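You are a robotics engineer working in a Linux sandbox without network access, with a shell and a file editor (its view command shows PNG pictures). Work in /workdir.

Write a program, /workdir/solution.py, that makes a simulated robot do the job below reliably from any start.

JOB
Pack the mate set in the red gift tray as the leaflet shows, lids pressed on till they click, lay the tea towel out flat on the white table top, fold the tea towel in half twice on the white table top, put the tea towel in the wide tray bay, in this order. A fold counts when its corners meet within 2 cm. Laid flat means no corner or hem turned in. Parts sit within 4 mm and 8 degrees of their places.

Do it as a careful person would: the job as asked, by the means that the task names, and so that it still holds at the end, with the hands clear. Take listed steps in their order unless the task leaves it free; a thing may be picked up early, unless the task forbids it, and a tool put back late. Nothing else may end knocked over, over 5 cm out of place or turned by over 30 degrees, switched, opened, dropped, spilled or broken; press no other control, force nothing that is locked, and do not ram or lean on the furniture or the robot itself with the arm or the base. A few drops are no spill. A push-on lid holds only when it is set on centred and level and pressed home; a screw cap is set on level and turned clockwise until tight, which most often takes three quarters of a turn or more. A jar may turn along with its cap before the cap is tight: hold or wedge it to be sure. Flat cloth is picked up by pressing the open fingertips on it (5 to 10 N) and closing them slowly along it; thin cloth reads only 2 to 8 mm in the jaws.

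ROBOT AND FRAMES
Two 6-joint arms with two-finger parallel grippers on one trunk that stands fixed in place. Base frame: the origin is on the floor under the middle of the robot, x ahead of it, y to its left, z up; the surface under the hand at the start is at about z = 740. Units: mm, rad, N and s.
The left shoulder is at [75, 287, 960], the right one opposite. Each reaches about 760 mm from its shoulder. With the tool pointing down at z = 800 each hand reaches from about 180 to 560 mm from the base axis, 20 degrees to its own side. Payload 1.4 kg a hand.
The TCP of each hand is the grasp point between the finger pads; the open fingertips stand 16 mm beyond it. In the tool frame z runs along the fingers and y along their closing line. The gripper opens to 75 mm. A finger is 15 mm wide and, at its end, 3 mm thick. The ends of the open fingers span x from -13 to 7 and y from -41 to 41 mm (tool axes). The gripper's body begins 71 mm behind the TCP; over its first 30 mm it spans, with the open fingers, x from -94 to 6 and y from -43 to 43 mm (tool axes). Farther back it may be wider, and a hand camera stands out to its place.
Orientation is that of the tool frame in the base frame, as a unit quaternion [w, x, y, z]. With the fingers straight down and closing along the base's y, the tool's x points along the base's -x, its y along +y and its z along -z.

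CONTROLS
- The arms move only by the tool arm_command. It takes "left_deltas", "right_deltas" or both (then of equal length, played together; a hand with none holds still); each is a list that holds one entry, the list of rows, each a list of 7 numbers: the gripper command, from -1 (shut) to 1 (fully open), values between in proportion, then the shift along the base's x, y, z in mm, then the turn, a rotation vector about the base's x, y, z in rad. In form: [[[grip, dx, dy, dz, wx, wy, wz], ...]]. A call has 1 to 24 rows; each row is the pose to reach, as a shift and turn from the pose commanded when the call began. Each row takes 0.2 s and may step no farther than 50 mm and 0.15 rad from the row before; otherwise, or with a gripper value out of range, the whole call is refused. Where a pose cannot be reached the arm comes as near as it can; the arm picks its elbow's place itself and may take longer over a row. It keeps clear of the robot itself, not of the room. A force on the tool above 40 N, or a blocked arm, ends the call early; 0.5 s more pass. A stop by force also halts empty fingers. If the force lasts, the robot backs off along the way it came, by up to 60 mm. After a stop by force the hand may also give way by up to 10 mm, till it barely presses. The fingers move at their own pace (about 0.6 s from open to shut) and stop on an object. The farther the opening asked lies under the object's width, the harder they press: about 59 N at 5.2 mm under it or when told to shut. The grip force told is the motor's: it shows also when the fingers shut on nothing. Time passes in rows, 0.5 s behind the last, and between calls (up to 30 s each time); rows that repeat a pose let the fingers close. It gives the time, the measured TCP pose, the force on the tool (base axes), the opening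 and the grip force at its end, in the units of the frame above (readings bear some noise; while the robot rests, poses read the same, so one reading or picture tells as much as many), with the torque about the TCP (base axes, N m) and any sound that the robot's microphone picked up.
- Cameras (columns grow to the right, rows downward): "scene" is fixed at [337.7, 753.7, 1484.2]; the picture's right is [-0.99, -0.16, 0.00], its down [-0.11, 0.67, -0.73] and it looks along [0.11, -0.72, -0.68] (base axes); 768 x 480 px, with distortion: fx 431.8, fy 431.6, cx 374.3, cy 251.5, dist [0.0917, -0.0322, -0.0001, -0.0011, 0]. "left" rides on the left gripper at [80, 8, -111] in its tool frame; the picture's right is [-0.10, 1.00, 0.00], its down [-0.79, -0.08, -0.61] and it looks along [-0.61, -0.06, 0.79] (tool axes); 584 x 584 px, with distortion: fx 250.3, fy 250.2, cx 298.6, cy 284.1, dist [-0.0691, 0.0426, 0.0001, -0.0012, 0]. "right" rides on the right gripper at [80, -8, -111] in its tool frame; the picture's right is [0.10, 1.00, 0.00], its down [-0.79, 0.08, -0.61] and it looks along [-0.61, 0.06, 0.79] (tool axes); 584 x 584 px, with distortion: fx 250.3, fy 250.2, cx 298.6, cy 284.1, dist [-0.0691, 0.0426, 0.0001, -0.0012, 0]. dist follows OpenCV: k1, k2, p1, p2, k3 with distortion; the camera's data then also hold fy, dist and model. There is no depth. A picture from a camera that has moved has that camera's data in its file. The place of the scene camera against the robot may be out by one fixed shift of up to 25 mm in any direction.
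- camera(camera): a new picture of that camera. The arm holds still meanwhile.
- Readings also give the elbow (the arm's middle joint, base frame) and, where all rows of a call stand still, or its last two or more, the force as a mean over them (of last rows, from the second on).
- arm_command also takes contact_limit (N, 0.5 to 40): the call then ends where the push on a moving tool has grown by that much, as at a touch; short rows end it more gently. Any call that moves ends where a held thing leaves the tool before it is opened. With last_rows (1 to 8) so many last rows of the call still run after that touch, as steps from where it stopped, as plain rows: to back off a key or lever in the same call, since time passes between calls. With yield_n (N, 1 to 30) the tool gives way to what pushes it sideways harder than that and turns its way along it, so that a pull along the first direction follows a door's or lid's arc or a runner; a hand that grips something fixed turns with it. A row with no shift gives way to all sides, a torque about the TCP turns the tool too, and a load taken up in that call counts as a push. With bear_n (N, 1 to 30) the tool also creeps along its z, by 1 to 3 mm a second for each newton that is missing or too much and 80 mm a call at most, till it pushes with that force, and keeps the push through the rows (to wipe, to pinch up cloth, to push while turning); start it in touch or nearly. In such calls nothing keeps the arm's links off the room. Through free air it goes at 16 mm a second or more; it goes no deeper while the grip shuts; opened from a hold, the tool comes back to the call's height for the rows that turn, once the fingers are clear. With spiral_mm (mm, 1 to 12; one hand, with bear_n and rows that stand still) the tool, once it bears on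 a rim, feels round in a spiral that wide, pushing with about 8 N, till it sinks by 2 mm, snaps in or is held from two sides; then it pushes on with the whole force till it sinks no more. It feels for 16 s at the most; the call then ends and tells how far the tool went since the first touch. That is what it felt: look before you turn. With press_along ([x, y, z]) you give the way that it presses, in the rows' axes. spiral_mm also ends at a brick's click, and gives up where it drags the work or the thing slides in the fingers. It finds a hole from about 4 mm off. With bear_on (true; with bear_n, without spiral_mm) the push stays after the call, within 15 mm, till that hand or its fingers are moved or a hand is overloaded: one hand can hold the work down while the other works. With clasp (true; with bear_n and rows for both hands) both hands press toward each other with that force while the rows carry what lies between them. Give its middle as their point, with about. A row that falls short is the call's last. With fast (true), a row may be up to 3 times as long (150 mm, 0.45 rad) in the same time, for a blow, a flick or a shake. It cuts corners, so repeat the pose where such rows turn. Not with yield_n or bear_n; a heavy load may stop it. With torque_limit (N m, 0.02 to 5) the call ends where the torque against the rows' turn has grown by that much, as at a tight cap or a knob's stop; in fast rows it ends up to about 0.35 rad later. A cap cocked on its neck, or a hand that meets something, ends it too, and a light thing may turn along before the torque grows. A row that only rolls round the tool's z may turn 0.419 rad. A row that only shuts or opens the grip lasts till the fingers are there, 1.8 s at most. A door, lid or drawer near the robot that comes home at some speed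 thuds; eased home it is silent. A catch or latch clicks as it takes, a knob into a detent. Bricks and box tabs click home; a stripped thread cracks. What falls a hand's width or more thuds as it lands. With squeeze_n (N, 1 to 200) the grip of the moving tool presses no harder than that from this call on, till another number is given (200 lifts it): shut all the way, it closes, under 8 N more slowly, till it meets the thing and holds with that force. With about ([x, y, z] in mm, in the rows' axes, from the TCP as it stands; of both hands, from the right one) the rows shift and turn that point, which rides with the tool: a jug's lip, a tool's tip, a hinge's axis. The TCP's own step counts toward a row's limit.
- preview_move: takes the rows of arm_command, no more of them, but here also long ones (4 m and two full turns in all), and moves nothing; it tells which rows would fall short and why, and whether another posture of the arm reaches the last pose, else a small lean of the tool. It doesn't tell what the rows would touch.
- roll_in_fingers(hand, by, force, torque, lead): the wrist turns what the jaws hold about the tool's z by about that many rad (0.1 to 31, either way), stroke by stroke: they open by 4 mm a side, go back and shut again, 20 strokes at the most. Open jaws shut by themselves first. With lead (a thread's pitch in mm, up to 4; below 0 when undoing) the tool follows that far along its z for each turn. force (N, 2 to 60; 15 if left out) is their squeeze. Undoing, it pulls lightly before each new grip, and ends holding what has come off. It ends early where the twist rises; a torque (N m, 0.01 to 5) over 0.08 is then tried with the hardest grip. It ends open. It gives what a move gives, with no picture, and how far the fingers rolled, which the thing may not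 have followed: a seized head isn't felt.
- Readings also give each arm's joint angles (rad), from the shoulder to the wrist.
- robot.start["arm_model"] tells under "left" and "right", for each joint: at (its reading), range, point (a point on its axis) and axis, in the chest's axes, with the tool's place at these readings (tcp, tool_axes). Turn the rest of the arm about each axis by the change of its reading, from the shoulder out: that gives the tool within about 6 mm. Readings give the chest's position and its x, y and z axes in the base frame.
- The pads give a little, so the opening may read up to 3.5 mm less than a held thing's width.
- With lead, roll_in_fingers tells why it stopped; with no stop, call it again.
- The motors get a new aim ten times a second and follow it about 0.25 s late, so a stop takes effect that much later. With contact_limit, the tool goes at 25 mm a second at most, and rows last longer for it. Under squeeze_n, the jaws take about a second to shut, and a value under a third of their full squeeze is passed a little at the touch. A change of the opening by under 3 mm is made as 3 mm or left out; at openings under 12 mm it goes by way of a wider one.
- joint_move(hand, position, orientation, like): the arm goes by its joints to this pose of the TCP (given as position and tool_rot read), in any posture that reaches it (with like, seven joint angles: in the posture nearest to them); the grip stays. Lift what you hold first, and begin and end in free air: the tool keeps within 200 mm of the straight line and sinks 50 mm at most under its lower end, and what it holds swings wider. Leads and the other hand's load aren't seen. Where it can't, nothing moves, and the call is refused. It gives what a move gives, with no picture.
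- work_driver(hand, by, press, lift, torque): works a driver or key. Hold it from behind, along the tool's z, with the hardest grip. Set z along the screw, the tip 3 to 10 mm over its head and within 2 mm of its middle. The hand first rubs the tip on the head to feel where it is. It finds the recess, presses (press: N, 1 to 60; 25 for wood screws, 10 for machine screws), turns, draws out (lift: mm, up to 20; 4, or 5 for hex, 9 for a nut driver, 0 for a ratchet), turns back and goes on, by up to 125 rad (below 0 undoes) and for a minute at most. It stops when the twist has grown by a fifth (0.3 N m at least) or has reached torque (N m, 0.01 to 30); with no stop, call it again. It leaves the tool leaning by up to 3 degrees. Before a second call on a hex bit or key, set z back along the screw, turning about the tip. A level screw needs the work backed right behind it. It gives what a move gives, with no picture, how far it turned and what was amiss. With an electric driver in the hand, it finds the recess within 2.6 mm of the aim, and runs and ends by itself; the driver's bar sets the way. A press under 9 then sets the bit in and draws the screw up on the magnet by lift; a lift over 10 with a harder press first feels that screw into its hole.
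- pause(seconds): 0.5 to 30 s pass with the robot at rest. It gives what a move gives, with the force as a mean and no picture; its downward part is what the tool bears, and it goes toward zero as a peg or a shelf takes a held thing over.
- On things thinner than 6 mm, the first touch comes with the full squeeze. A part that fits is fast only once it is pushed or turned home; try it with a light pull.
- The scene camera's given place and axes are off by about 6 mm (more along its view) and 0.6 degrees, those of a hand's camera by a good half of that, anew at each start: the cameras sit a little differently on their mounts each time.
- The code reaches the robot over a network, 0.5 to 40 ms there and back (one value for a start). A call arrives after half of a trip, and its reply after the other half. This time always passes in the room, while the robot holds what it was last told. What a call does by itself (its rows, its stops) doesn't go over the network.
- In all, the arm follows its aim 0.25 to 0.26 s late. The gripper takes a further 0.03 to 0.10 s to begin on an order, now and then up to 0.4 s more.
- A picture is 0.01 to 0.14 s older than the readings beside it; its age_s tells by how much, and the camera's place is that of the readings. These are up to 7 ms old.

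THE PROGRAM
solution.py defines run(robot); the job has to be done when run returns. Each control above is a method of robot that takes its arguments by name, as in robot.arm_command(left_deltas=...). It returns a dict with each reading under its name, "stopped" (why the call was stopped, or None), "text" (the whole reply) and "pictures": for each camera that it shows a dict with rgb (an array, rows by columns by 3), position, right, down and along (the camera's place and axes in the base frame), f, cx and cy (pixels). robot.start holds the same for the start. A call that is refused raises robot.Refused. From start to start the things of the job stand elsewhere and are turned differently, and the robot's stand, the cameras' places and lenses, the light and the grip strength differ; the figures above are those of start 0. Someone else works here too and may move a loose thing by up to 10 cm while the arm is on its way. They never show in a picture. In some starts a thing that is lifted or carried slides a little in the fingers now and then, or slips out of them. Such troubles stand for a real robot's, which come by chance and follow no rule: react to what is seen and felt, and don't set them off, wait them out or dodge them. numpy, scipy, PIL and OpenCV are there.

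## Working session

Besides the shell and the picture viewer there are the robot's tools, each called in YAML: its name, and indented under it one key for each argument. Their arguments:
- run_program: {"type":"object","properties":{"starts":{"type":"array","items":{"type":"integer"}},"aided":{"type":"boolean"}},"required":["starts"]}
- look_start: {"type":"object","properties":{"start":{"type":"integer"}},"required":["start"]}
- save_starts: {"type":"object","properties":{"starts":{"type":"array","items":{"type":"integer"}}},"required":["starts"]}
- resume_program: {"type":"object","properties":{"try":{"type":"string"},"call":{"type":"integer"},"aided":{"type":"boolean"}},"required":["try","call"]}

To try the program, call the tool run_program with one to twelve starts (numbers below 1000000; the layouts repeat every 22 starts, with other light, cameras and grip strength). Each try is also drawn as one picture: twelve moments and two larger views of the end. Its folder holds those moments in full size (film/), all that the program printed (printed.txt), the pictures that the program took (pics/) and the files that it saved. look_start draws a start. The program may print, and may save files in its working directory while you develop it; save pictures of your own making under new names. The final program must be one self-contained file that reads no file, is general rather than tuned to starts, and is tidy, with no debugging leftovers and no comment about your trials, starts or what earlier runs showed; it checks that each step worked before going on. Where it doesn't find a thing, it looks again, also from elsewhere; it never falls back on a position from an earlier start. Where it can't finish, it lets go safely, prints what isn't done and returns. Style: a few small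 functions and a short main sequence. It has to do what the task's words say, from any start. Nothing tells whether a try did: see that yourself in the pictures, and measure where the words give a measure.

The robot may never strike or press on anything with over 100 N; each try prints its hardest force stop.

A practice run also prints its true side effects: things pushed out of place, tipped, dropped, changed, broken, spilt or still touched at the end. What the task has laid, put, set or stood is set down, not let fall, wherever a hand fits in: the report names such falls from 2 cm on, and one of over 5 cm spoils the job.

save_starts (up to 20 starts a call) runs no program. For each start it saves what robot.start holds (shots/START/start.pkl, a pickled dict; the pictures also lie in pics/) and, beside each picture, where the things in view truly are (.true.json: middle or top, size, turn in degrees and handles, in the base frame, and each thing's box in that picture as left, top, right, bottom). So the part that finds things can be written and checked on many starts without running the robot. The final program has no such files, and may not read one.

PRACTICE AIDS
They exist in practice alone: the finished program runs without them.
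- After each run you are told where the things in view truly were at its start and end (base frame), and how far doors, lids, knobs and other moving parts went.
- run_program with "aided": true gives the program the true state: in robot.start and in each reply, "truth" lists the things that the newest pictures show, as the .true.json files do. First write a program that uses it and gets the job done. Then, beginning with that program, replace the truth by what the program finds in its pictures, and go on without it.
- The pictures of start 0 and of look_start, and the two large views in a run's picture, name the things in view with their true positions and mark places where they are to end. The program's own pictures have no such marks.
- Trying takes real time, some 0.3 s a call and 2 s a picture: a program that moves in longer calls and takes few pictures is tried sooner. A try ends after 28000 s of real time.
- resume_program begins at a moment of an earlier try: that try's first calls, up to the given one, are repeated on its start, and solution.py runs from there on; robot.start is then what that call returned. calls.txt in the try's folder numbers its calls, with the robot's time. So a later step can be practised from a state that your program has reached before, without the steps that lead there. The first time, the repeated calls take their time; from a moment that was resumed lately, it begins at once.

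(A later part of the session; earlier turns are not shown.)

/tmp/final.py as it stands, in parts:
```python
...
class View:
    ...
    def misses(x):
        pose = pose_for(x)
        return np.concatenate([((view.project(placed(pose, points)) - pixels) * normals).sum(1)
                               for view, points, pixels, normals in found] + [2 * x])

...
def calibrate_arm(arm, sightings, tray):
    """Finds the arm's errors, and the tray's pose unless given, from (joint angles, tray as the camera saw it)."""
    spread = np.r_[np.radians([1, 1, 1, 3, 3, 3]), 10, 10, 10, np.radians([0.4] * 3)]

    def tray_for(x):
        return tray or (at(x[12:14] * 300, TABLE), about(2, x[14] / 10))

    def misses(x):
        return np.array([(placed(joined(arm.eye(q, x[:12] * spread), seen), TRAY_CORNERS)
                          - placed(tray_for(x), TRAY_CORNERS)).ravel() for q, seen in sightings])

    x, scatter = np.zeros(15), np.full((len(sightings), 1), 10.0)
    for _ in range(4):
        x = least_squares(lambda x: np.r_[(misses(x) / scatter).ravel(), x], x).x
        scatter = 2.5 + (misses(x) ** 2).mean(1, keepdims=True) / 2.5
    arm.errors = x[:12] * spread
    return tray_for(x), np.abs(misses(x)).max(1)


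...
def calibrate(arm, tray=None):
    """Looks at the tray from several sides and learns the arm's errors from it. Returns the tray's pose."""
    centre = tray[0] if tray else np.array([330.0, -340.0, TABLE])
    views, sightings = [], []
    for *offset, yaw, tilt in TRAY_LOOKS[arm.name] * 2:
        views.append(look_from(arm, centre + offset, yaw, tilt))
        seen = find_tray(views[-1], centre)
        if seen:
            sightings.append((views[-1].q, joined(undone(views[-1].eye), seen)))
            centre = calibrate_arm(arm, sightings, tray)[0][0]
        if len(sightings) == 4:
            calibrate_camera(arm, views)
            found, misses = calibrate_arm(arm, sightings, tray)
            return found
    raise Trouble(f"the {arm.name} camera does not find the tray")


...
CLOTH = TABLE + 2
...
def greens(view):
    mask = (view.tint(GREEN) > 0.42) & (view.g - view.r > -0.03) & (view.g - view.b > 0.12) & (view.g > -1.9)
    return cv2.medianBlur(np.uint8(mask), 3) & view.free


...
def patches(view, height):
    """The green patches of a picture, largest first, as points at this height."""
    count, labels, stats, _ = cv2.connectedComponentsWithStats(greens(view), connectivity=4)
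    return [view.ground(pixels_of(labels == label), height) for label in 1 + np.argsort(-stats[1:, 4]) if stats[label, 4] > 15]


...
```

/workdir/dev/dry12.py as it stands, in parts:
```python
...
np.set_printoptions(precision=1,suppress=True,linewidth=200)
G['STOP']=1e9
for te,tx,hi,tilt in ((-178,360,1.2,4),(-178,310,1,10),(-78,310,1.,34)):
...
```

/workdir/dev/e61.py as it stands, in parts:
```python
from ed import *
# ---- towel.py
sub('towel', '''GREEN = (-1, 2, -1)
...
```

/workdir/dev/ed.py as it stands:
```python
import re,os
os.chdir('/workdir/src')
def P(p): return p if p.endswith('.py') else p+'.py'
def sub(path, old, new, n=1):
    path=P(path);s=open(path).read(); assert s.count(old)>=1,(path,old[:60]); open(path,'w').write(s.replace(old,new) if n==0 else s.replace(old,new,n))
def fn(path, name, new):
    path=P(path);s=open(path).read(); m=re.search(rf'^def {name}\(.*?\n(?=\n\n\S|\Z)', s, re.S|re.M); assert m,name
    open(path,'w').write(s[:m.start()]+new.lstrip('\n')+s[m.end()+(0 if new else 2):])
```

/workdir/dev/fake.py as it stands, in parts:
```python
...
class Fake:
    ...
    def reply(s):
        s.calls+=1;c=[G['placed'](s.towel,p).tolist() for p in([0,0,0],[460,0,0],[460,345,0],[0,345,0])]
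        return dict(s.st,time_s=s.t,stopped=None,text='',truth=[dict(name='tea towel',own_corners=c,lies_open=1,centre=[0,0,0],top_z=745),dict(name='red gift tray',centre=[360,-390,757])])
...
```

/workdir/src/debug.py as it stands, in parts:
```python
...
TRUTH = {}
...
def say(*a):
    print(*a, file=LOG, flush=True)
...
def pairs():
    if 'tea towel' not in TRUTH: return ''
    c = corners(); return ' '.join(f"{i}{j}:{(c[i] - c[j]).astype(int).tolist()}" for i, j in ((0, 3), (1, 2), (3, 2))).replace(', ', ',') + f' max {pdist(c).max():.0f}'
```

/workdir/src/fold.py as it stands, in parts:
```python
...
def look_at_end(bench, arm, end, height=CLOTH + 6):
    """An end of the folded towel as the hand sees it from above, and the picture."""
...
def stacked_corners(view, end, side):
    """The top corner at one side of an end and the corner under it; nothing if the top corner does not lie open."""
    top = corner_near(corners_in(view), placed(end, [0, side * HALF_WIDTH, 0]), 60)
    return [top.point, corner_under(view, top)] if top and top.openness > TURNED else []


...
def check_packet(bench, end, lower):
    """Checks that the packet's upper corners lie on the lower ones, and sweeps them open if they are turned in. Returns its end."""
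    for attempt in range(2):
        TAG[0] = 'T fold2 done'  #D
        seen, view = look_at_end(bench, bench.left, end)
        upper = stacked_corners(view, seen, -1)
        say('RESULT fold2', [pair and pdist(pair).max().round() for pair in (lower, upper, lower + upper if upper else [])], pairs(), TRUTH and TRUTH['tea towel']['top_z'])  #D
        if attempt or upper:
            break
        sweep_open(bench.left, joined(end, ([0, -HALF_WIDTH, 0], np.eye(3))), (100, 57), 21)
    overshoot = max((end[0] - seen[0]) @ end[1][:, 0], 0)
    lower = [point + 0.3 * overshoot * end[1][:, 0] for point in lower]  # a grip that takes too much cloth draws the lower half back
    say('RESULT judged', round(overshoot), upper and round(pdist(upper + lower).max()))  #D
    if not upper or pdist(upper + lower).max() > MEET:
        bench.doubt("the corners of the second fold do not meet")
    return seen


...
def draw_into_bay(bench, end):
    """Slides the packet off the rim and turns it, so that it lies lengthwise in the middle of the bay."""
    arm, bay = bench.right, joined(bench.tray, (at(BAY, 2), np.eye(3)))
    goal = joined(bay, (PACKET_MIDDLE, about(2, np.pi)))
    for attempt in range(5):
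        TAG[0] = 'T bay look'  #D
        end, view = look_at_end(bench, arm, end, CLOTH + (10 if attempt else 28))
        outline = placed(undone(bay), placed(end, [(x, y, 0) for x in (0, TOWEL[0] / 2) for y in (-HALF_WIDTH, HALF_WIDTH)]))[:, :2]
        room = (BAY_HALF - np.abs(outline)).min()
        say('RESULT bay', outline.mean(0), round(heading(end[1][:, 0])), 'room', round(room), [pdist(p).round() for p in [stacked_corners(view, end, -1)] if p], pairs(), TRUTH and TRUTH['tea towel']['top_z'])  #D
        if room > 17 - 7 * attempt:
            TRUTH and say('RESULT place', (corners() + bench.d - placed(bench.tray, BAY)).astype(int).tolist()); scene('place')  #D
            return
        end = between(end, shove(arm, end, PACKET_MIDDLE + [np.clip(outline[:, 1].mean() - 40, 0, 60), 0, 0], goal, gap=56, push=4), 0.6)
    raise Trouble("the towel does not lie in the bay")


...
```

```bash
cd /workdir/dev; cat > /tmp/e.py <<'EOF'
from ed import *
sub('tray.py', "    return tray_for(x), np.abs(misses(x)).max(1)", "    return tray_for(x)")
sub('tray.py', "centre = calibrate_arm(arm, sightings, tray)[0][0]", "centre = calibrate_arm(arm, sightings, tray)[0]")
sub('tray.py', '''            found, misses = calibrate_arm(arm, sightings, tray)
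            say('cal', found[0], np.degrees(arm.errors[:6]), arm.errors[6:9], arm.lens_shift, misses)  #D
            return found
''', '''            found = calibrate_arm(arm, sightings, tray); say('cal', found[0], np.degrees(arm.errors[:6]), arm.errors[6:9], arm.lens_shift)  #D
            return calibrate_arm(arm, sightings, tray)
''')
sub('towel.py', "count, labels, stats, _ = cv2.connectedComponentsWithStats(greens(view), connectivity=4)", "_, labels, stats, _ = cv2.connectedComponentsWithStats(greens(view), connectivity=4)")
sub('fold.py', "        end, view = look_at_end(bench, arm, end, CLOTH + (10 if attempt else 28))", "        end, _ = look_at_end(bench, arm, end, CLOTH + (10 if attempt else 28))")
sub('fold.py', "[pdist(p).round() for p in [stacked_corners(view, end, -1)] if p], pairs(), TRUTH and TRUTH['tea towel']['top_z'])  #D\n        if room", "pairs(), TRUTH and TRUTH['tea towel']['top_z'])  #D\n        if room")
EOF
PYTHONPATH=. python3 /tmp/e.py; cd ..; grep -n "calibrate_arm" src/{core,vision,tray,parts,pack,towel,hands,fold,main}.py | cut -c1-120; python3 final.py 1000 /tmp/final.py; cat > src/x36.py <<'EOF'
PATIENCE = 780
STOP = 1000
class Stop(Exception): pass
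_note = note
def note(reply, *a):
    _note(reply, *a)
    if reply['time_s'] > STOP: raise Stop()
EOF
python3 build.py core vision tray parts pack towel hands fold main debug x36; cd dev; sed -i "s/G\['STOP'\]=1e9/G['STOP']=G['PATIENCE']=1e9/" dry12.py; python3 dry12.py | grep -v "^     \[" ; grep -E "judged|fold2|bay" /tmp/log.txt | cut -c1-100
```

```text
src/tray.py:87:def calibrate_arm(arm, sightings, tray):
src/tray.py:121:            centre = calibrate_arm(arm, sightings, tray)[0]
src/tray.py:124:            found = calibrate_arm(arm, sightings, tray); say('cal', found[0], np.degrees(arm.errors[:6])
src/tray.py:125:            return calibrate_arm(arm, sightings, tray)
undefined set()
unused {'_', 'run', '__init__'}
unused attrs set()
1899 lines; longest [144, 145, 146, 147, 149, 152, 154, 159]
spread [array([208. , -59.5, 744. ]), array([207.8, 399.4, 744. ]), array([551.2, -59.6, 744. ]), array([552.5, 399.5, 744. ])] 7.8999999999999995
fold1 [342.7 403.4 742. ] -89.98192554377852 0.0 93.6
  shove [342.8 403.2 742. ] -> [306.7 551.4 742. ] -86
  shove [306.6 551.6 742. ] -> [308.2 534.3 742. ] -86
  shove [308.3 534.3 742. ] -> [309.3 557.  742. ] -86
  shove [309.2 557.  742. ] -> [312.5 535.9 742. ] -86
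fold2 [346.6  76.8 742. ] 94.23308806476238 170.69999999999996
  shove [346.6  76.8 742. ] -> [348.  330.9 742. ] 90
tilt 10 tips [343.2 533.2 751.5]
rim [ 330. -153.  742.] -90.0 bay [ 360.  -301.5  745. ] 223.29999999999998
  shove [ 325.8 -152.7  742. ] -> [ 464.4 -310.6  742. ] -180
242.2
spread [array([208. , -59.5, 744. ]), array([207.5, 399.3, 744. ]), array([552. , -59.2, 744. ]), array([552.6, 399.5, 744. ])] 255.8
fold1 [342.7 403.4 742. ] -89.98413578433802 0.0 341.4999999999997
  shove [342.8 403.2 742. ] -> [306.7 551.4 742. ] -86
  shove [306.6 551.6 742. ] -> [308.2 534.3 742. ] -86
  shove [308.3 534.3 742. ] -> [309.3 557.  742. ] -86
  shove [309.2 557.  742. ] -> [312.5 535.9 742. ] -86
fold2 [346.6  76.8 742. ] 94.23308738607766 418.6000000000001
  shove [346.6  76.8 742. ] -> [348.  330.9 742. ] 90
tilt 10 tips [343.2 533.2 751.5]
rim [ 315. -153.  742.] -90.0 bay [ 310.  -301.5  745. ] 471.20000000000016
  shove [ 310.7 -152.6  742. ] -> [ 408.2 -310.4  742. ] -180
490.30000000000024
spread [array([207.9, -17.6, 744. ]), array([207.8, 441.6, 744. ]), array([551.8, -17.4, 744. ]), array([551.5, 441.5, 744. ])] 503.9000000000004
fold1 [342.6 503.3 742. ] -90.00609037337367 0.0 589.5999999999998
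  shove [342.8 503.2 742. ] -> [305.5 650.8 742. ] -86
  shove [305.2 650.8 742. ] -> [309.9 637.7 742. ] -86
  shove [310.1 637.9 742. ] -> [306.7 657.  742. ] -86
  shove [306.5 656.9 742. ] -> [311.2 637.7 742. ] -86
fold2 [345.3 178.8 742. ] 94.20146264088811 672.2999999999997
  shove [345.3 178.8 742. ] -> [346.9 430.4 742. ] 90
tilt 37 tips [341.3 630.9 748.4]
rim [315. -53. 742.] -90.0 bay [ 310.  -201.5  745. ] 722.5999999999995
  shove [310.7 -52.6 742. ] -> [ 410.1 -214.3  742. ] -180
741.8999999999994
PIC 20 left T fold2 done [[433, 83, 742], [399, 541, 742], [55, 516, 742], [89, 57, 742]] 1 745
RESULT fold2 [np.float64(0.0), np.float64(0.0), np.float64(1.0)] 03:[344,25,0] 12:[344,25,0] 32:[33,
RESULT judged 0 1
PIC 26 right T bay look [[244, -153, 742], [244, -613, 742], [589, -613, 742], [589, -152, 742]] 1 7
RESULT bay [-34.3  33.8] -90 room -32 03:[-345,0,0] 12:[-345,0,0] 32:[0,460,0] max 575 745
PIC 27 right T bay look [[464, -228, 742], [4, -229, 742], [4, -574, 742], [464, -573, 742]] 1 745
RESULT bay [-13.8 -11.8] -180 room 16 03:[0,344,0] 12:[0,344,0] 32:[459,0,0] max 575 745
PIC 49 left T fold2 done [[433, 83, 741], [399, 541, 741], [55, 516, 741], [89, 57, 741]] 1 745
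RESULT fold2 [np.float64(0.0), np.float64(0.0), np.float64(1.0)] 03:[344,25,0] 12:[344,25,0] 32:[33,
RESULT judged 0 1
PIC 55 right T bay look [[229, -153, 742], [229, -613, 742], [574, -613, 742], [574, -152, 742]] 1 7
RESULT bay [ 0.8 33.9] -90 room -32 03:[-345,0,0] 12:[-345,0,0] 32:[0,460,0] max 575 745
PIC 56 right T bay look [[407, -228, 742], [-52, -228, 742], [-52, -573, 742], [407, -573, 742]] 1 7
RESULT bay [-19.6 -11.6] -180 room 10 03:[0,344,0] 12:[0,344,0] 32:[459,0,0] max 575 745
PIC 78 left T fold2 done [[432, 185, 741], [398, 643, 741], [54, 618, 741], [88, 159, 741]] 1 745
RESULT fold2 [np.float64(0.0), np.float64(0.0), np.float64(1.0)] 03:[344,25,0] 12:[344,25,0] 32:[33,
RESULT judged 0 1
PIC 84 right T bay look [[229, -53, 742], [229, -513, 742], [574, -513, 742], [574, -52, 742]] 1 745
RESULT bay [ 0.7 33.9] -90 room -32 03:[-345,0,0] 12:[-345,0,0] 32:[0,460,0] max 575 745
PIC 85 right T bay look [[409, -132, 741], [-50, -132, 741], [-50, -477, 741], [409, -477, 741]] 1 7
RESULT bay [-17.7 -15.5] -180 room 12 03:[0,344,0] 12:[0,344,0] 32:[459,0,0] max 575 745
```

run_program:
  starts: [88,89,90,91,92,93,94,95,96,97,98,99]
  aided: true

```text
start 88: the program ran to its end; ended at 673 s after 460 calls; force stops 0; side effects: none; picture: runs/057_start88/film.png
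truly, at the start (base frame, mm): green yerba tin middle [650.0, -295.0, 789.0], turned -90.0 degrees; pink sugar tin middle [650.0, -375.0, 789.0], turned -90.0 degrees; orange coffee tin middle [650.0, -215.0, 789.0], turned -90.0 degrees; wooden mate cup middle [675.0, -500.0, 785.0], turned 43.0 degrees; steel drinking straw middle [567.0, -509.0, 770.0], turned -90.0 degrees; green tin lid middle [568.0, -215.0, 754.0], turned -90.0 degrees; pink tin lid middle [568.0, -295.0, 754.0], turned -90.0 degrees; orange tin lid middle [568.0, -375.0, 754.0], turned -90.0 degrees; tea towel middle [382.0, 142.0, 766.0], its own corners [[357.0, 121.0, 741.0], [512.0, 183.0, 741.0], [450.0, 93.0, 749.0], [258.0, 61.0, 741.0]], 17% lying open; white table top top [570.0, -90.0, 740.0], turned -90.0 degrees; wide tray bay top [360.0, -301.0, 745.0], turned -90.0 degrees; red gift tray middle [360.0, -390.0, 757.0], turned -90.0 degrees
truly, at the end (base frame, mm): green yerba tin middle [456.0, -471.0, 788.0], turned -113.0 degrees; pink sugar tin middle [454.0, -556.0, 788.0], turned -66.0 degrees; orange coffee tin middle [364.0, -472.0, 788.0], turned -130.0 degrees; wooden mate cup middle [364.0, -556.0, 784.0], turned 85.0 degrees; steel drinking straw middle [270.0, -510.0, 769.0], turned -90.0 degrees; green tin lid middle [456.0, -471.0, 831.0], turned -127.0 degrees; pink tin lid middle [454.0, -556.0, 831.0], turned -122.0 degrees; orange tin lid middle [364.0, -472.0, 831.0], turned -114.0 degrees; tea towel middle [363.0, -295.0, 750.0], its own corners [[479.0, -207.0, 747.0], [446.0, -223.0, 747.0], [475.0, -216.0, 746.0], [476.0, -209.0, 750.0]], 26% lying open; white table top top [570.0, -90.0, 740.0], turned -90.0 degrees; wide tray bay top [360.0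, -301.0, 745.0], turned -90.0 degrees; red gift tray middle [360.0, -390.0, 757.0], turned -90.0 degrees; mate set board middle [610.0, -390.0, 758.0], turned -90.0 degrees

start 89: the program ran to its end; ended at 966 s after 590 calls; force stops 0; side effects: none; picture: runs/057_start89/film.png
truly, at the start (base frame, mm): green yerba tin middle [655.0, -244.0, 787.0], turned -5.0 degrees; pink sugar tin middle [600.0, -325.0, 789.0], turned -90.0 degrees; orange coffee tin middle [634.0, -424.0, 789.0], turned -105.0 degrees; wooden mate cup middle [594.0, -520.0, 785.0], turned 111.0 degrees; steel drinking straw middle [517.0, -459.0, 770.0], turned -90.0 degrees; green tin lid middle [518.0, -165.0, 754.0], turned -90.0 degrees; pink tin lid middle [518.0, -245.0, 754.0], turned -90.0 degrees; orange tin lid middle [518.0, -325.0, 754.0], turned -90.0 degrees; tea towel middle [335.0, 210.0, 766.0], its own corners [[324.0, 186.0, 741.0], [463.0, 234.0, 741.0], [404.0, 150.0, 759.0], [213.0, 160.0, 741.0]], 16% lying open; white table top top [520.0, -40.0, 740.0], turned -90.0 degrees; wide tray bay top [310.0, -251.0, 745.0], turned -90.0 degrees; red gift tray middle [310.0, -340.0, 757.0], turned -90.0 degrees; mate set board middle [560.0, -340.0, 758.0], turned -90.0 degrees; mate set leaflet middle [704.0, 138.0, 873.0], turned -105.0 degrees
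truly, at the end (base frame, mm): green yerba tin middle [405.0, -423.0, 788.0], turned -29.0 degrees; pink sugar tin middle [404.0, -507.0, 788.0], turned -123.0 degrees; orange coffee tin middle [316.0, -422.0, 788.0], turned -137.0 degrees; wooden mate cup middle [314.0, -506.0, 784.0], turned 78.0 degrees; steel drinking straw middle [220.0, -462.0, 769.0], turned -90.0 degrees; green tin lid middle [405.0, -423.0, 831.0], turned -129.0 degrees; pink tin lid middle [404.0, -507.0, 831.0], turned -130.0 degrees; orange tin lid middle [316.0, -422.0, 831.0], turned -114.0 degrees; tea towel middle [325.0, -242.0, 748.0], its own corners [[436.0, -153.0, 758.0], [421.0, -169.0, 747.0], [437.0, -156.0, 746.0], [426.0, -154.0, 759.0]], 25% lying open; white table top top [520.0, -40.0, 740.0], turned -90.0 degrees; wide tray bay top [310.0, -251.0, 745.0], turned -90.0 degrees; red gift tray middle [310.0, -340.0, 757.0], turned -90.0 degrees; mate set board middle [559.0, -340.0, 758.0], turned -90.0 degrees

start 90: the program ran to its end; ended at 756 s after 478 calls; force stops 0; side effects: none; picture: runs/057_start90/film.png
truly, at the start (base frame, mm): green yerba tin middle [600.0, -245.0, 789.0], turned -90.0 degrees; pink sugar tin middle [617.0, -336.0, 789.0], turned -146.0 degrees; orange coffee tin middle [602.0, -134.0, 789.0], turned 124.0 degrees; wooden mate cup middle [633.0, -499.0, 785.0], turned -156.0 degrees; steel drinking straw middle [518.0, -459.0, 770.0], turned -90.0 degrees; green tin lid middle [518.0, -165.0, 754.0], turned -90.0 degrees; pink tin lid middle [518.0, -245.0, 754.0], turned -90.0 degrees; orange tin lid middle [518.0, -325.0, 754.0], turned -90.0 degrees; tea towel middle [377.0, 155.0, 764.0], its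 own corners [[360.0, 144.0, 741.0], [520.0, 132.0, 741.0], [421.0, 77.0, 741.0], [236.0, 141.0, 741.0]], 18% lying open; white table top top [520.0, -40.0, 740.0], turned -90.0 degrees; wide tray bay top [310.0, -251.0, 745.0], turned -90.0 degrees; red gift tray middle [310.0, -340.0, 757.0], turned -90.0 degrees; mate set board middle [560.0, -340.0, 758.0], turned -90.0 degrees
truly, at the end (base frame, mm): green yerba tin middle [404.0, -422.0, 788.0], turned -114.0 degrees; pink sugar tin middle [405.0, -506.0, 788.0], turned 173.0 degrees; orange coffee tin middle [316.0, -423.0, 788.0], turned 68.0 degrees; wooden mate cup middle [315.0, -507.0, 784.0], turned -113.0 degrees; steel drinking straw middle [220.0, -462.0, 769.0], turned -91.0 degrees; green tin lid middle [404.0, -422.0, 831.0], turned -146.0 degrees; pink tin lid middle [405.0, -506.0, 831.0], turned -130.0 degrees; orange tin lid middle [316.0, -423.0, 831.0], turned -113.0 degrees; tea towel middle [334.0, -240.0, 750.0], its own corners [[436.0, -151.0, 753.0], [437.0, -153.0, 751.0], [452.0, -149.0, 746.0], [433.0, -152.0, 755.0]], 24% lying open; white table top top [520.0, -40.0, 740.0], turned -90.0 degrees; wide tray bay top [310.0, -251.0, 745.0], turned -90.0 degrees; red gift tray middle [310.0, -340.0, 757.0], turned -90.0 degrees; mate set board middle [560.0, -340.0, 758.0], turned -90.0 degrees

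start 91: the program ran to its end; ended at 908 s after 540 calls; force stops 0; side effects: none; picture: runs/057_start91/film.png
truly, at the start (base frame, mm): green yerba tin middle [656.0, -364.0, 787.0], turned 65.0 degrees; pink sugar tin middle [577.0, -576.0, 789.0], turned 74.0 degrees; orange coffee tin middle [618.0, -161.0, 787.0], turned 132.0 degrees; wooden mate cup middle [600.0, -465.0, 785.0], turned -90.0 degrees; steel drinking straw middle [517.0, -510.0, 770.0], turned -90.0 degrees; green tin lid middle [518.0, -215.0, 754.0], turned -90.0 degrees; pink tin lid middle [518.0, -295.0, 754.0], turned -90.0 degrees; orange tin lid middle [518.0, -375.0, 754.0], turned -90.0 degrees; tea towel middle [360.0, 95.0, 769.0], its own corners [[335.0, 73.0, 741.0], [496.0, 90.0, 741.0], [413.0, 27.0, 782.0], [222.0, 47.0, 741.0]], 17% lying open; white table top top [520.0, -90.0, 740.0], turned -90.0 degrees; wide tray bay top [310.0, -301.0, 745.0], turned -90.0 degrees; red gift tray middle [310.0, -390.0, 757.0], turned -90.0 degrees; mate set board middle [560.0, -390.0, 758.0], turned -90.0 degrees
truly, at the end (base frame, mm): green yerba tin middle [406.0, -472.0, 788.0], turned 41.0 degrees; pink sugar tin middle [405.0, -555.0, 788.0], turned 50.0 degrees; orange coffee tin middle [314.0, -472.0, 788.0], turned 69.0 degrees; wooden mate cup middle [600.0, -465.0, 785.0], turned -90.0 degrees; steel drinking straw middle [517.0, -509.0, 770.0], turned -90.0 degrees; green tin lid middle [350.0, -453.0, 773.0], turned -61.0 degrees; pink tin lid middle [518.0, -295.0, 754.0], turned -90.0 degrees; orange tin lid middle [518.0, -375.0, 754.0], turned -90.0 degrees; tea towel middle [320.0, -303.0, 749.0], its own corners [[430.0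, -213.0, 748.0], [425.0, -214.0, 748.0], [428.0, -214.0, 746.0], [428.0, -219.0, 751.0]], 26% lying open; white table top top [520.0, -90.0, 740.0], turned -90.0 degrees; wide tray bay top [310.0, -301.0, 745.0], turned -90.0 degrees; red gift tray middle [310.0, -390.0, 757.0], turned -90.0 degrees; mate set board middle [560.0, -390.0, 758.0], turned -90.0 degrees
Not done: the green lid is not packed.
In doubt: the corners of the second fold do not meet.

start 92: the program ran to its end; ended at 830 s after 538 calls; force stops 1, the hardest at 40 N; side effects: none; picture: runs/057_start92/film.png
truly, at the start (base frame, mm): green yerba tin middle [592.0, -232.0, 789.0], turned -16.0 degrees; pink sugar tin middle [566.0, -465.0, 789.0], turned 86.0 degrees; orange coffee tin middle [628.0, -91.0, 789.0], turned 49.0 degrees; wooden mate cup middle [636.0, -323.0, 785.0], turned -68.0 degrees; steel drinking straw middle [515.0, -420.0, 770.0], turned -90.0 degrees; green tin lid middle [516.0, -125.0, 754.0], turned -90.0 degrees; pink tin lid middle [516.0, -205.0, 754.0], turned -90.0 degrees; orange tin lid middle [516.0, -285.0, 754.0], turned -90.0 degrees; tea towel middle [365.0, 202.0, 764.0], its own corners [[334.0, 200.0, 741.0], [498.0, 203.0, 741.0], [412.0, 131.0, 741.0], [206.0, 194.0, 741.0]], 19% lying open; white table top top [520.0, 10.0, 740.0], turned -90.0 degrees; wide tray bay top [310.0, -201.0, 745.0], turned -90.0 degrees; red gift tray middle [310.0, -290.0, 757.0], turned -90.0 degrees; mate set leaflet middle [697.0, 200.0, 873.0], turned -76.0 degrees; mate set board middle [558.0, -300.0, 758.0], turned -90.0 degrees
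truly, at the end (base frame, mm): green yerba tin middle [405.0, -372.0, 788.0], turned -32.0 degrees; pink sugar tin middle [405.0, -456.0, 788.0], turned 70.0 degrees; orange coffee tin middle [316.0, -372.0, 788.0], turned -22.0 degrees; wooden mate cup middle [316.0, -456.0, 784.0], turned -126.0 degrees; steel drinking straw middle [220.0, -413.0, 769.0], turned -90.0 degrees; green tin lid middle [405.0, -372.0, 831.0], turned -122.0 degrees; pink tin lid middle [405.0, -456.0, 831.0], turned -132.0 degrees; orange tin lid middle [316.0, -372.0, 831.0], turned -91.0 degrees; tea towel middle [328.0, 145.0, 746.0], its own corners [[208.0, 317.0, 759.0], [431.0, 311.0, 742.0], [472.0, 29.0, 742.0], [207.0, 31.0, 788.0]], 59% lying open; white table top top [520.0, 10.0, 740.0], turned -90.0 degrees; wide tray bay top [310.0, -201.0, 745.0], turned -90.0 degrees; red gift tray middle [310.0, -290.0, 757.0], turned -90.0 degrees; mate set board middle [558.0, -300.0, 758.0], turned -90.0 degrees
Not done: the towel does not lie flat.

start 93: the program ran to its end; ended at 858 s after 544 calls; force stops 0; side effects: none; picture: runs/057_start93/film.png
truly, at the start (base frame, mm): green yerba tin middle [632.0, -252.0, 789.0], turned -157.0 degrees; pink sugar tin middle [595.0, -361.0, 789.0], turned -1.0 degrees; orange coffee tin middle [600.0, -169.0, 789.0], turned -90.0 degrees; wooden mate cup middle [570.0, -456.0, 785.0], turned -109.0 degrees; steel drinking straw middle [516.0, -463.0, 770.0], turned -90.0 degrees; green tin lid middle [518.0, -169.0, 754.0], turned -90.0 degrees; pink tin lid middle [517.0, -249.0, 754.0], turned -90.0 degrees; orange tin lid middle [517.0, -329.0, 754.0], turned -90.0 degrees; tea towel middle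 [331.0, 164.0, 763.0], its own corners [[307.0, 151.0, 741.0], [471.0, 163.0, 741.0], [387.0, 92.0, 770.0], [204.0, 137.0, 741.0]], 18% lying open; white table top top [520.0, -40.0, 740.0], turned -90.0 degrees; wide tray bay top [310.0, -251.0, 745.0], turned -90.0 degrees; red gift tray middle [310.0, -340.0, 757.0], turned -90.0 degrees; mate set board middle [559.0, -344.0, 758.0], turned -90.0 degrees
truly, at the end (base frame, mm): green yerba tin middle [405.0, -422.0, 788.0], turned -180.0 degrees; pink sugar tin middle [405.0, -507.0, 788.0], turned -33.0 degrees; orange coffee tin middle [315.0, -421.0, 788.0], turned -147.0 degrees; wooden mate cup middle [316.0, -507.0, 784.0], turned -134.0 degrees; steel drinking straw middle [220.0, -463.0, 769.0], turned -91.0 degrees; green tin lid middle [405.0, -422.0, 831.0], turned -130.0 degrees; pink tin lid middle [405.0, -507.0, 831.0], turned -130.0 degrees; orange tin lid middle [315.0, -421.0, 831.0], turned -113.0 degrees; tea towel middle [319.0, -253.0, 749.0], its own corners [[429.0, -166.0, 752.0], [427.0, -167.0, 748.0], [427.0, -166.0, 746.0], [432.0, -170.0, 753.0]], 25% lying open; white table top top [520.0, -40.0, 740.0], turned -90.0 degrees; wide tray bay top [310.0, -251.0, 745.0], turned -90.0 degrees; red gift tray middle [310.0, -340.0, 757.0], turned -90.0 degrees; mate set board middle [559.0, -344.0, 758.0], turned -90.0 degrees

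start 94: the program ran to its end; ended at 794 s after 494 calls; force stops 0; side effects: none; picture: runs/057_start94/film.png
truly, at the start (base frame, mm): green yerba tin middle [600.0, -245.0, 789.0], turned -90.0 degrees; pink sugar tin middle [632.0, -364.0, 789.0], turned 147.0 degrees; orange coffee tin middle [600.0, -165.0, 789.0], turned -90.0 degrees; wooden mate cup middle [637.0, -480.0, 785.0], turned -118.0 degrees; steel drinking straw middle [518.0, -459.0, 770.0], turned -90.0 degrees; green tin lid middle [518.0, -165.0, 754.0], turned -90.0 degrees; pink tin lid middle [518.0, -245.0, 754.0], turned -90.0 degrees; orange tin lid middle [518.0, -325.0, 754.0], turned -90.0 degrees; tea towel middle [408.0, 182.0, 765.0], its own corners [[392.0, 166.0, 741.0], [545.0, 198.0, 741.0], [468.0, 118.0, 756.0], [273.0, 133.0, 741.0]], 18% lying open; white table top top [520.0, -40.0, 740.0], turned -90.0 degrees; wide tray bay top [310.0, -251.0, 745.0], turned -90.0 degrees; red gift tray middle [310.0, -340.0, 757.0], turned -90.0 degrees; mate set board middle [560.0, -340.0, 758.0], turned -90.0 degrees; mate set leaflet middle [736.0, 158.0, 873.0], turned -106.0 degrees
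truly, at the end (base frame, mm): green yerba tin middle [404.0, -422.0, 788.0], turned -145.0 degrees; pink sugar tin middle [406.0, -507.0, 788.0], turned 164.0 degrees; orange coffee tin middle [315.0, -421.0, 788.0], turned -138.0 degrees; wooden mate cup middle [316.0, -506.0, 784.0], turned -80.0 degrees; steel drinking straw middle [219.0, -460.0, 769.0], turned -90.0 degrees; green tin lid middle [404.0, -422.0, 831.0], turned -123.0 degrees; pink tin lid middle [406.0, -507.0, 831.0], turned -130.0 degrees; orange tin lid middle [315.0, -421.0, 831.0], turned -108.0 degrees; tea towel middle [342.0, 224.0, 745.0], its own corners [[437.0, 115.0, 746.0], [431.0, 118.0, 744.0], [419.0, 106.0, 742.0], [363.0, 185.0, 748.0]], 26% lying open; white table top top [520.0, -40.0, 740.0], turned -90.0 degrees; wide tray bay top [310.0, -251.0, 745.0], turned -90.0 degrees; red gift tray middle [310.0, -340.0, 757.0], turned -90.0 degrees; mate set board middle [560.0, -340.0, 758.0], turned -90.0 degrees
Not done: the folded towel is not where it should be.

start 95: the program ran to its end; ended at 600 s after 404 calls; force stops 0; side effects: none; picture: runs/057_start95/film.png
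truly, at the start (base frame, mm): green yerba tin middle [653.0, -193.0, 787.0], turned 25.0 degrees; pink sugar tin middle [600.0, -275.0, 789.0], turned -90.0 degrees; orange coffee tin middle [618.0, -63.0, 787.0], turned 147.0 degrees; wooden mate cup middle [575.0, -405.0, 785.0], turned 17.0 degrees; steel drinking straw middle [517.0, -410.0, 770.0], turned -90.0 degrees; green tin lid middle [518.0, -115.0, 754.0], turned -90.0 degrees; pink tin lid middle [518.0, -195.0, 754.0], turned -90.0 degrees; orange tin lid middle [518.0, -275.0, 754.0], turned -90.0 degrees; tea towel middle [388.0, 191.0, 763.0], its own corners [[368.0, 174.0, 741.0], [525.0, 175.0, 741.0], [434.0, 114.0, 749.0], [222.0, 211.0, 742.0]], 19% lying open; white table top top [520.0, 10.0, 740.0], turned -90.0 degrees; wide tray bay top [310.0, -201.0, 745.0], turned -90.0 degrees; red gift tray middle [310.0, -290.0, 757.0], turned -90.0 degrees; mate set board middle [560.0, -290.0, 758.0], turned -90.0 degrees
truly, at the end (base frame, mm): green yerba tin middle [405.0, -373.0, 788.0], turned 7.0 degrees; pink sugar tin middle [405.0, -456.0, 788.0], turned -154.0 degrees; orange coffee tin middle [316.0, -372.0, 788.0], turned 61.0 degrees; wooden mate cup middle [315.0, -457.0, 784.0], turned -13.0 degrees; steel drinking straw middle [220.0, -413.0, 769.0], turned -89.0 degrees; green tin lid middle [405.0, -373.0, 831.0], turned -122.0 degrees; pink tin lid middle [405.0, -456.0, 831.0], turned -130.0 degrees; orange tin lid middle [316.0, -372.0, 831.0], turned -114.0 degrees; tea towel middle [314.0, -196.0, 748.0], its own corners [[423.0, -112.0, 750.0], [431.0, -108.0, 748.0], [428.0, -107.0, 746.0], [422.0, -112.0, 752.0]], 26% lying open; white table top top [520.0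, 10.0, 740.0], turned -90.0 degrees; wide tray bay top [310.0, -201.0, 745.0], turned -90.0 degrees; red gift tray middle [310.0, -290.0, 757.0], turned -90.0 degrees; mate set board middle [560.0, -290.0, 758.0], turned -90.0 degrees

start 96: the program ran to its end; ended at 796 s after 549 calls; force stops 9, the hardest at 42 N; side effects: none; picture: runs/057_start96/film.png
truly, at the start (base frame, mm): green yerba tin middle [600.0, -295.0, 789.0], turned -90.0 degrees; pink sugar tin middle [652.0, -375.0, 787.0], turned 88.0 degrees; orange coffee tin middle [633.0, -177.0, 789.0], turned 21.0 degrees; wooden mate cup middle [585.0, -514.0, 785.0], turned 179.0 degrees; steel drinking straw middle [518.0, -509.0, 770.0], turned -90.0 degrees; green tin lid middle [511.0, -178.0, 754.0], turned 0.0 degrees; pink tin lid middle [518.0, -295.0, 754.0], turned -90.0 degrees; orange tin lid middle [518.0, -375.0, 754.0], turned -90.0 degrees; tea towel middle [377.0, 111.0, 766.0], its own corners [[368.0, 85.0, 741.0], [513.0, 118.0, 741.0], [435.0, 43.0, 762.0], [239.0, 62.0, 741.0]], 17% lying open; white table top top [520.0, -90.0, 740.0], turned -90.0 degrees; wide tray bay top [310.0, -301.0, 745.0], turned -90.0 degrees; red gift tray middle [310.0, -390.0, 757.0], turned -90.0 degrees; mate set board middle [560.0, -390.0, 758.0], turned -90.0 degrees
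truly, at the end (base frame, mm): green yerba tin middle [404.0, -472.0, 788.0], turned -114.0 degrees; pink sugar tin middle [405.0, -557.0, 788.0], turned 97.0 degrees; orange coffee tin middle [316.0, -472.0, 788.0], turned -35.0 degrees; wooden mate cup middle [315.0, -556.0, 784.0], turned 147.0 degrees; steel drinking straw middle [219.0, -513.0, 769.0], turned -90.0 degrees; green tin lid middle [404.0, -472.0, 831.0], turned -40.0 degrees; pink tin lid middle [405.0, -557.0, 831.0], turned -131.0 degrees; orange tin lid middle [316.0, -472.0, 831.0], turned -113.0 degrees; tea towel middle [272.0, 191.0, 750.0], its own corners [[212.0, -54.0, 752.0], [239.0, 362.0, 743.0], [478.0, 337.0, 751.0], [347.0, 219.0, 765.0]], 33% lying open; white table top top [520.0, -90.0, 740.0], turned -90.0 degrees; wide tray bay top [310.0, -301.0, 745.0], turned -90.0 degrees; red gift tray middle [310.0, -390.0, 757.0], turned -90.0 degrees; mate set board middle [560.0, -390.0, 758.0], turned -90.0 degrees
Not done: the towel does not lie flat.

start 97: the program ran to its end; ended at 850 s after 535 calls; force stops 0; side effects: none; picture: runs/057_start97/film.png
truly, at the start (base frame, mm): green yerba tin middle [596.0, -503.0, 789.0], turned -16.0 degrees; pink sugar tin middle [600.0, -325.0, 789.0], turned -90.0 degrees; orange coffee tin middle [607.0, -113.0, 787.0], turned -124.0 degrees; wooden mate cup middle [627.0, -405.0, 785.0], turned -103.0 degrees; steel drinking straw middle [517.0, -460.0, 770.0], turned -90.0 degrees; green tin lid middle [518.0, -165.0, 754.0], turned -90.0 degrees; pink tin lid middle [613.0, -246.0, 754.0], turned 74.0 degrees; orange tin lid middle [518.0, -325.0, 754.0], turned -90.0 degrees; tea towel middle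 [350.0, 132.0, 766.0], its own corners [[326.0, 122.0, 741.0], [482.0, 113.0, 741.0], [385.0, 41.0, 741.0], [212.0, 101.0, 741.0]], 19% lying open; white table top top [520.0, -40.0, 740.0], turned -90.0 degrees; wide tray bay top [310.0, -251.0, 745.0], turned -90.0 degrees; red gift tray middle [310.0, -340.0, 757.0], turned -90.0 degrees; mate set board middle [560.0, -340.0, 758.0], turned -90.0 degrees
truly, at the end (base frame, mm): green yerba tin middle [405.0, -422.0, 788.0], turned -15.0 degrees; pink sugar tin middle [405.0, -506.0, 788.0], turned -130.0 degrees; orange coffee tin middle [315.0, -422.0, 788.0], turned 168.0 degrees; wooden mate cup middle [315.0, -507.0, 784.0], turned -152.0 degrees; steel drinking straw middle [219.0, -463.0, 769.0], turned -90.0 degrees; green tin lid middle [405.0, -422.0, 831.0], turned -120.0 degrees; pink tin lid middle [405.0, -506.0, 831.0], turned 34.0 degrees; orange tin lid middle [315.0, -422.0, 831.0], turned -146.0 degrees; tea towel middle [387.0, 181.0, 741.0], its own corners [[570.0, 412.0, 741.0], [555.0, -61.0, 744.0], [205.0, -51.0, 741.0], [253.0, 381.0, 749.0]], 99% lying open; white table top top [520.0, -40.0, 740.0], turned -90.0 degrees; wide tray bay top [310.0, -251.0, 745.0], turned -90.0 degrees; red gift tray middle [310.0, -340.0, 757.0], turned -90.0 degrees; mate set board middle [560.0, -340.0, 758.0], turned -90.0 degrees
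Not done: the towel does not lie flat.

start 98: the program ran to its end; ended at 881 s after 556 calls; force stops 0; side effects: none; picture: runs/057_start98/film.png
truly, at the start (base frame, mm): green yerba tin middle [600.0, -295.0, 789.0], turned -90.0 degrees; pink sugar tin middle [632.0, -442.0, 789.0], turned 76.0 degrees; orange coffee tin middle [624.0, -193.0, 789.0], turned 11.0 degrees; wooden mate cup middle [653.0, -540.0, 783.0], turned -80.0 degrees; steel drinking straw middle [517.0, -509.0, 770.0], turned -90.0 degrees; green tin lid middle [518.0, -215.0, 754.0], turned -90.0 degrees; pink tin lid middle [518.0, -295.0, 754.0], turned -90.0 degrees; orange tin lid middle [518.0, -375.0, 754.0], turned -90.0 degrees; tea towel middle [400.0, 82.0, 764.0], its own corners [[393.0, 62.0, 741.0], [519.0, 151.0, 741.0], [489.0, 43.0, 741.0], [286.0, 1.0, 741.0]], 18% lying open; white table top top [520.0, -90.0, 740.0], turned -90.0 degrees; wide tray bay top [310.0, -301.0, 745.0], turned -90.0 degrees; red gift tray middle [310.0, -390.0, 757.0], turned -90.0 degrees; mate set leaflet middle [693.0, 92.0, 873.0], turned -104.0 degrees; mate set board middle [560.0, -390.0, 758.0], turned -90.0 degrees
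truly, at the end (base frame, mm): green yerba tin middle [405.0, -472.0, 788.0], turned -114.0 degrees; pink sugar tin middle [406.0, -556.0, 788.0], turned 35.0 degrees; orange coffee tin middle [316.0, -472.0, 788.0], turned -44.0 degrees; wooden mate cup middle [316.0, -556.0, 784.0], turned -67.0 degrees; steel drinking straw middle [220.0, -514.0, 769.0], turned -90.0 degrees; green tin lid middle [405.0, -472.0, 831.0], turned -130.0 degrees; pink tin lid middle [406.0, -556.0, 831.0], turned -133.0 degrees; orange tin lid middle [316.0, -472.0, 831.0], turned -113.0 degrees; tea towel middle [315.0, -308.0, 749.0], its own corners [[421.0, -210.0, 754.0], [417.0, -211.0, 749.0], [416.0, -214.0, 746.0], [420.0, -231.0, 755.0]], 25% lying open; white table top top [520.0, -90.0, 740.0], turned -90.0 degrees; wide tray bay top [310.0, -301.0, 745.0], turned -90.0 degrees; red gift tray middle [310.0, -390.0, 757.0], turned -90.0 degrees; mate set board middle [559.0, -390.0, 758.0], turned -90.0 degrees

start 99: the program ran to its end; ended at 698 s after 462 calls; force stops 0; side effects: none; picture: runs/057_start99/film.png
truly, at the start (base frame, mm): green yerba tin middle [595.0, -453.0, 789.0], turned -136.0 degrees; pink sugar tin middle [600.0, -275.0, 789.0], turned -90.0 degrees; orange coffee tin middle [618.0, -90.0, 789.0], turned 9.0 degrees; wooden mate cup middle [600.0, -365.0, 785.0], turned -90.0 degrees; steel drinking straw middle [517.0, -409.0, 770.0], turned -90.0 degrees; green tin lid middle [518.0, -115.0, 754.0], turned -90.0 degrees; pink tin lid middle [548.0, -199.0, 754.0], turned 1.0 degrees; orange tin lid middle [637.0, -188.0, 754.0], turned 23.0 degrees; tea towel middle [351.0, 199.0, 766.0], its own corners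 [[323.0, 185.0, 741.0], [486.0, 197.0, 741.0], [399.0, 121.0, 755.0], [180.0, 215.0, 741.0]], 19% lying open; white table top top [520.0, 10.0, 740.0], turned -90.0 degrees; wide tray bay top [310.0, -201.0, 745.0], turned -90.0 degrees; red gift tray middle [310.0, -290.0, 757.0], turned -90.0 degrees; mate set board middle [560.0, -290.0, 758.0], turned -90.0 degrees
truly, at the end (base frame, mm): green yerba tin middle [405.0, -371.0, 788.0], turned -137.0 degrees; pink sugar tin middle [405.0, -456.0, 788.0], turned -130.0 degrees; orange coffee tin middle [315.0, -372.0, 788.0], turned -61.0 degrees; wooden mate cup middle [314.0, -456.0, 784.0], turned -130.0 degrees; steel drinking straw middle [218.0, -411.0, 769.0], turned -90.0 degrees; green tin lid middle [405.0, -371.0, 831.0], turned -127.0 degrees; pink tin lid middle [405.0, -456.0, 831.0], turned -38.0 degrees; orange tin lid middle [315.0, -372.0, 831.0], turned -31.0 degrees; tea towel middle [328.0, -198.0, 751.0], its own corners [[446.0, -117.0, 748.0], [427.0, -110.0, 748.0], [454.0, -114.0, 746.0], [427.0, -116.0, 753.0]], 25% lying open; white table top top [520.0, 10.0, 740.0], turned -90.0 degrees; wide tray bay top [310.0, -201.0, 745.0], turned -90.0 degrees; red gift tray middle [310.0, -290.0, 757.0], turned -90.0 degrees; mate set board middle [560.0, -290.0, 758.0], turned -90.0 degrees
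```

```bash
cd /workdir; ls; cat dev/sm.sh; wc -l src/*.py | tail -60; ls runs | tail -15
```

```text
__pycache__
build.py
dev
final.py
log.txt
pics
runs
shots
solution.py
src
start0
v
for f in /workdir/runs/$1_start*/log.txt; do echo "== $(echo $f | sed 's/.*start//; s/.log.txt//')"; awk '/^  t[0-9]/{t=$1; sub(/\..*/,"",t)} /^corners/{c=$0; gsub(/[^TEO]/,"",c)} /^STATE/{print t,$0,c} /^RESULT/{print t,$0}' $f | sed 's/np.float64//g; s/RESULT //; s/, /,/g; s/[()'"'"']//g' | grep -v -E " (end|plan|tray|laid2|edge) $2" | cut -c1-125; done
   401 src/hands_v10.py
   309 src/hands_v2.py
   380 src/hands_v3.py
   378 src/hands_v4.py
   370 src/hands_v5.py
   386 src/hands_v6.py
   386 src/hands_v7.py
   420 src/hands_v8.py
   422 src/hands_v9.py
    33 src/main.py
   380 src/pack.py
   318 src/pack_v8.py
   367 src/pack_v9.py
   130 src/parts.py
    47 src/prim.py
    16 src/state.py
   163 src/towel.py
   163 src/towel_v10.py
    89 src/towel_v2.py
   154 src/towel_v8.py
   163 src/towel_v9.py
   126 src/tray.py
   138 src/vision.py
    52 src/x1.py
    67 src/x10.py
    45 src/x11.py
    24 src/x12.py
    39 src/x13.py
    23 src/x14.py
    28 src/x15.py
     6 src/x16.py
     8 src/x17.py
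     6 src/x18.py
     4 src/x19.py
    70 src/x2.py
     4 src/x20.py
     8 src/x21.py
    27 src/x22.py
    35 src/x23.py
    24 src/x24.py
    27 src/x25.py
    37 src/x26.py
     6 src/x27.py
     5 src/x28.py
     6 src/x29.py
    18 src/x3.py
     3 src/x30.py
     6 src/x31.py
    18 src/x32.py
    15 src/x33.py
    17 src/x34.py
     6 src/x35.py
     7 src/x36.py
    14 src/x4.py
    67 src/x5.py
    65 src/x6.py
    43 src/x7.py
    46 src/x8.py
    29 src/x9.py
  9859 total
055_start78
055_start8
056_start39
057_start88
057_start89
057_start90
057_start91
057_start92
057_start93
057_start94
057_start95
057_start96
057_start97
057_start98
057_start99
```

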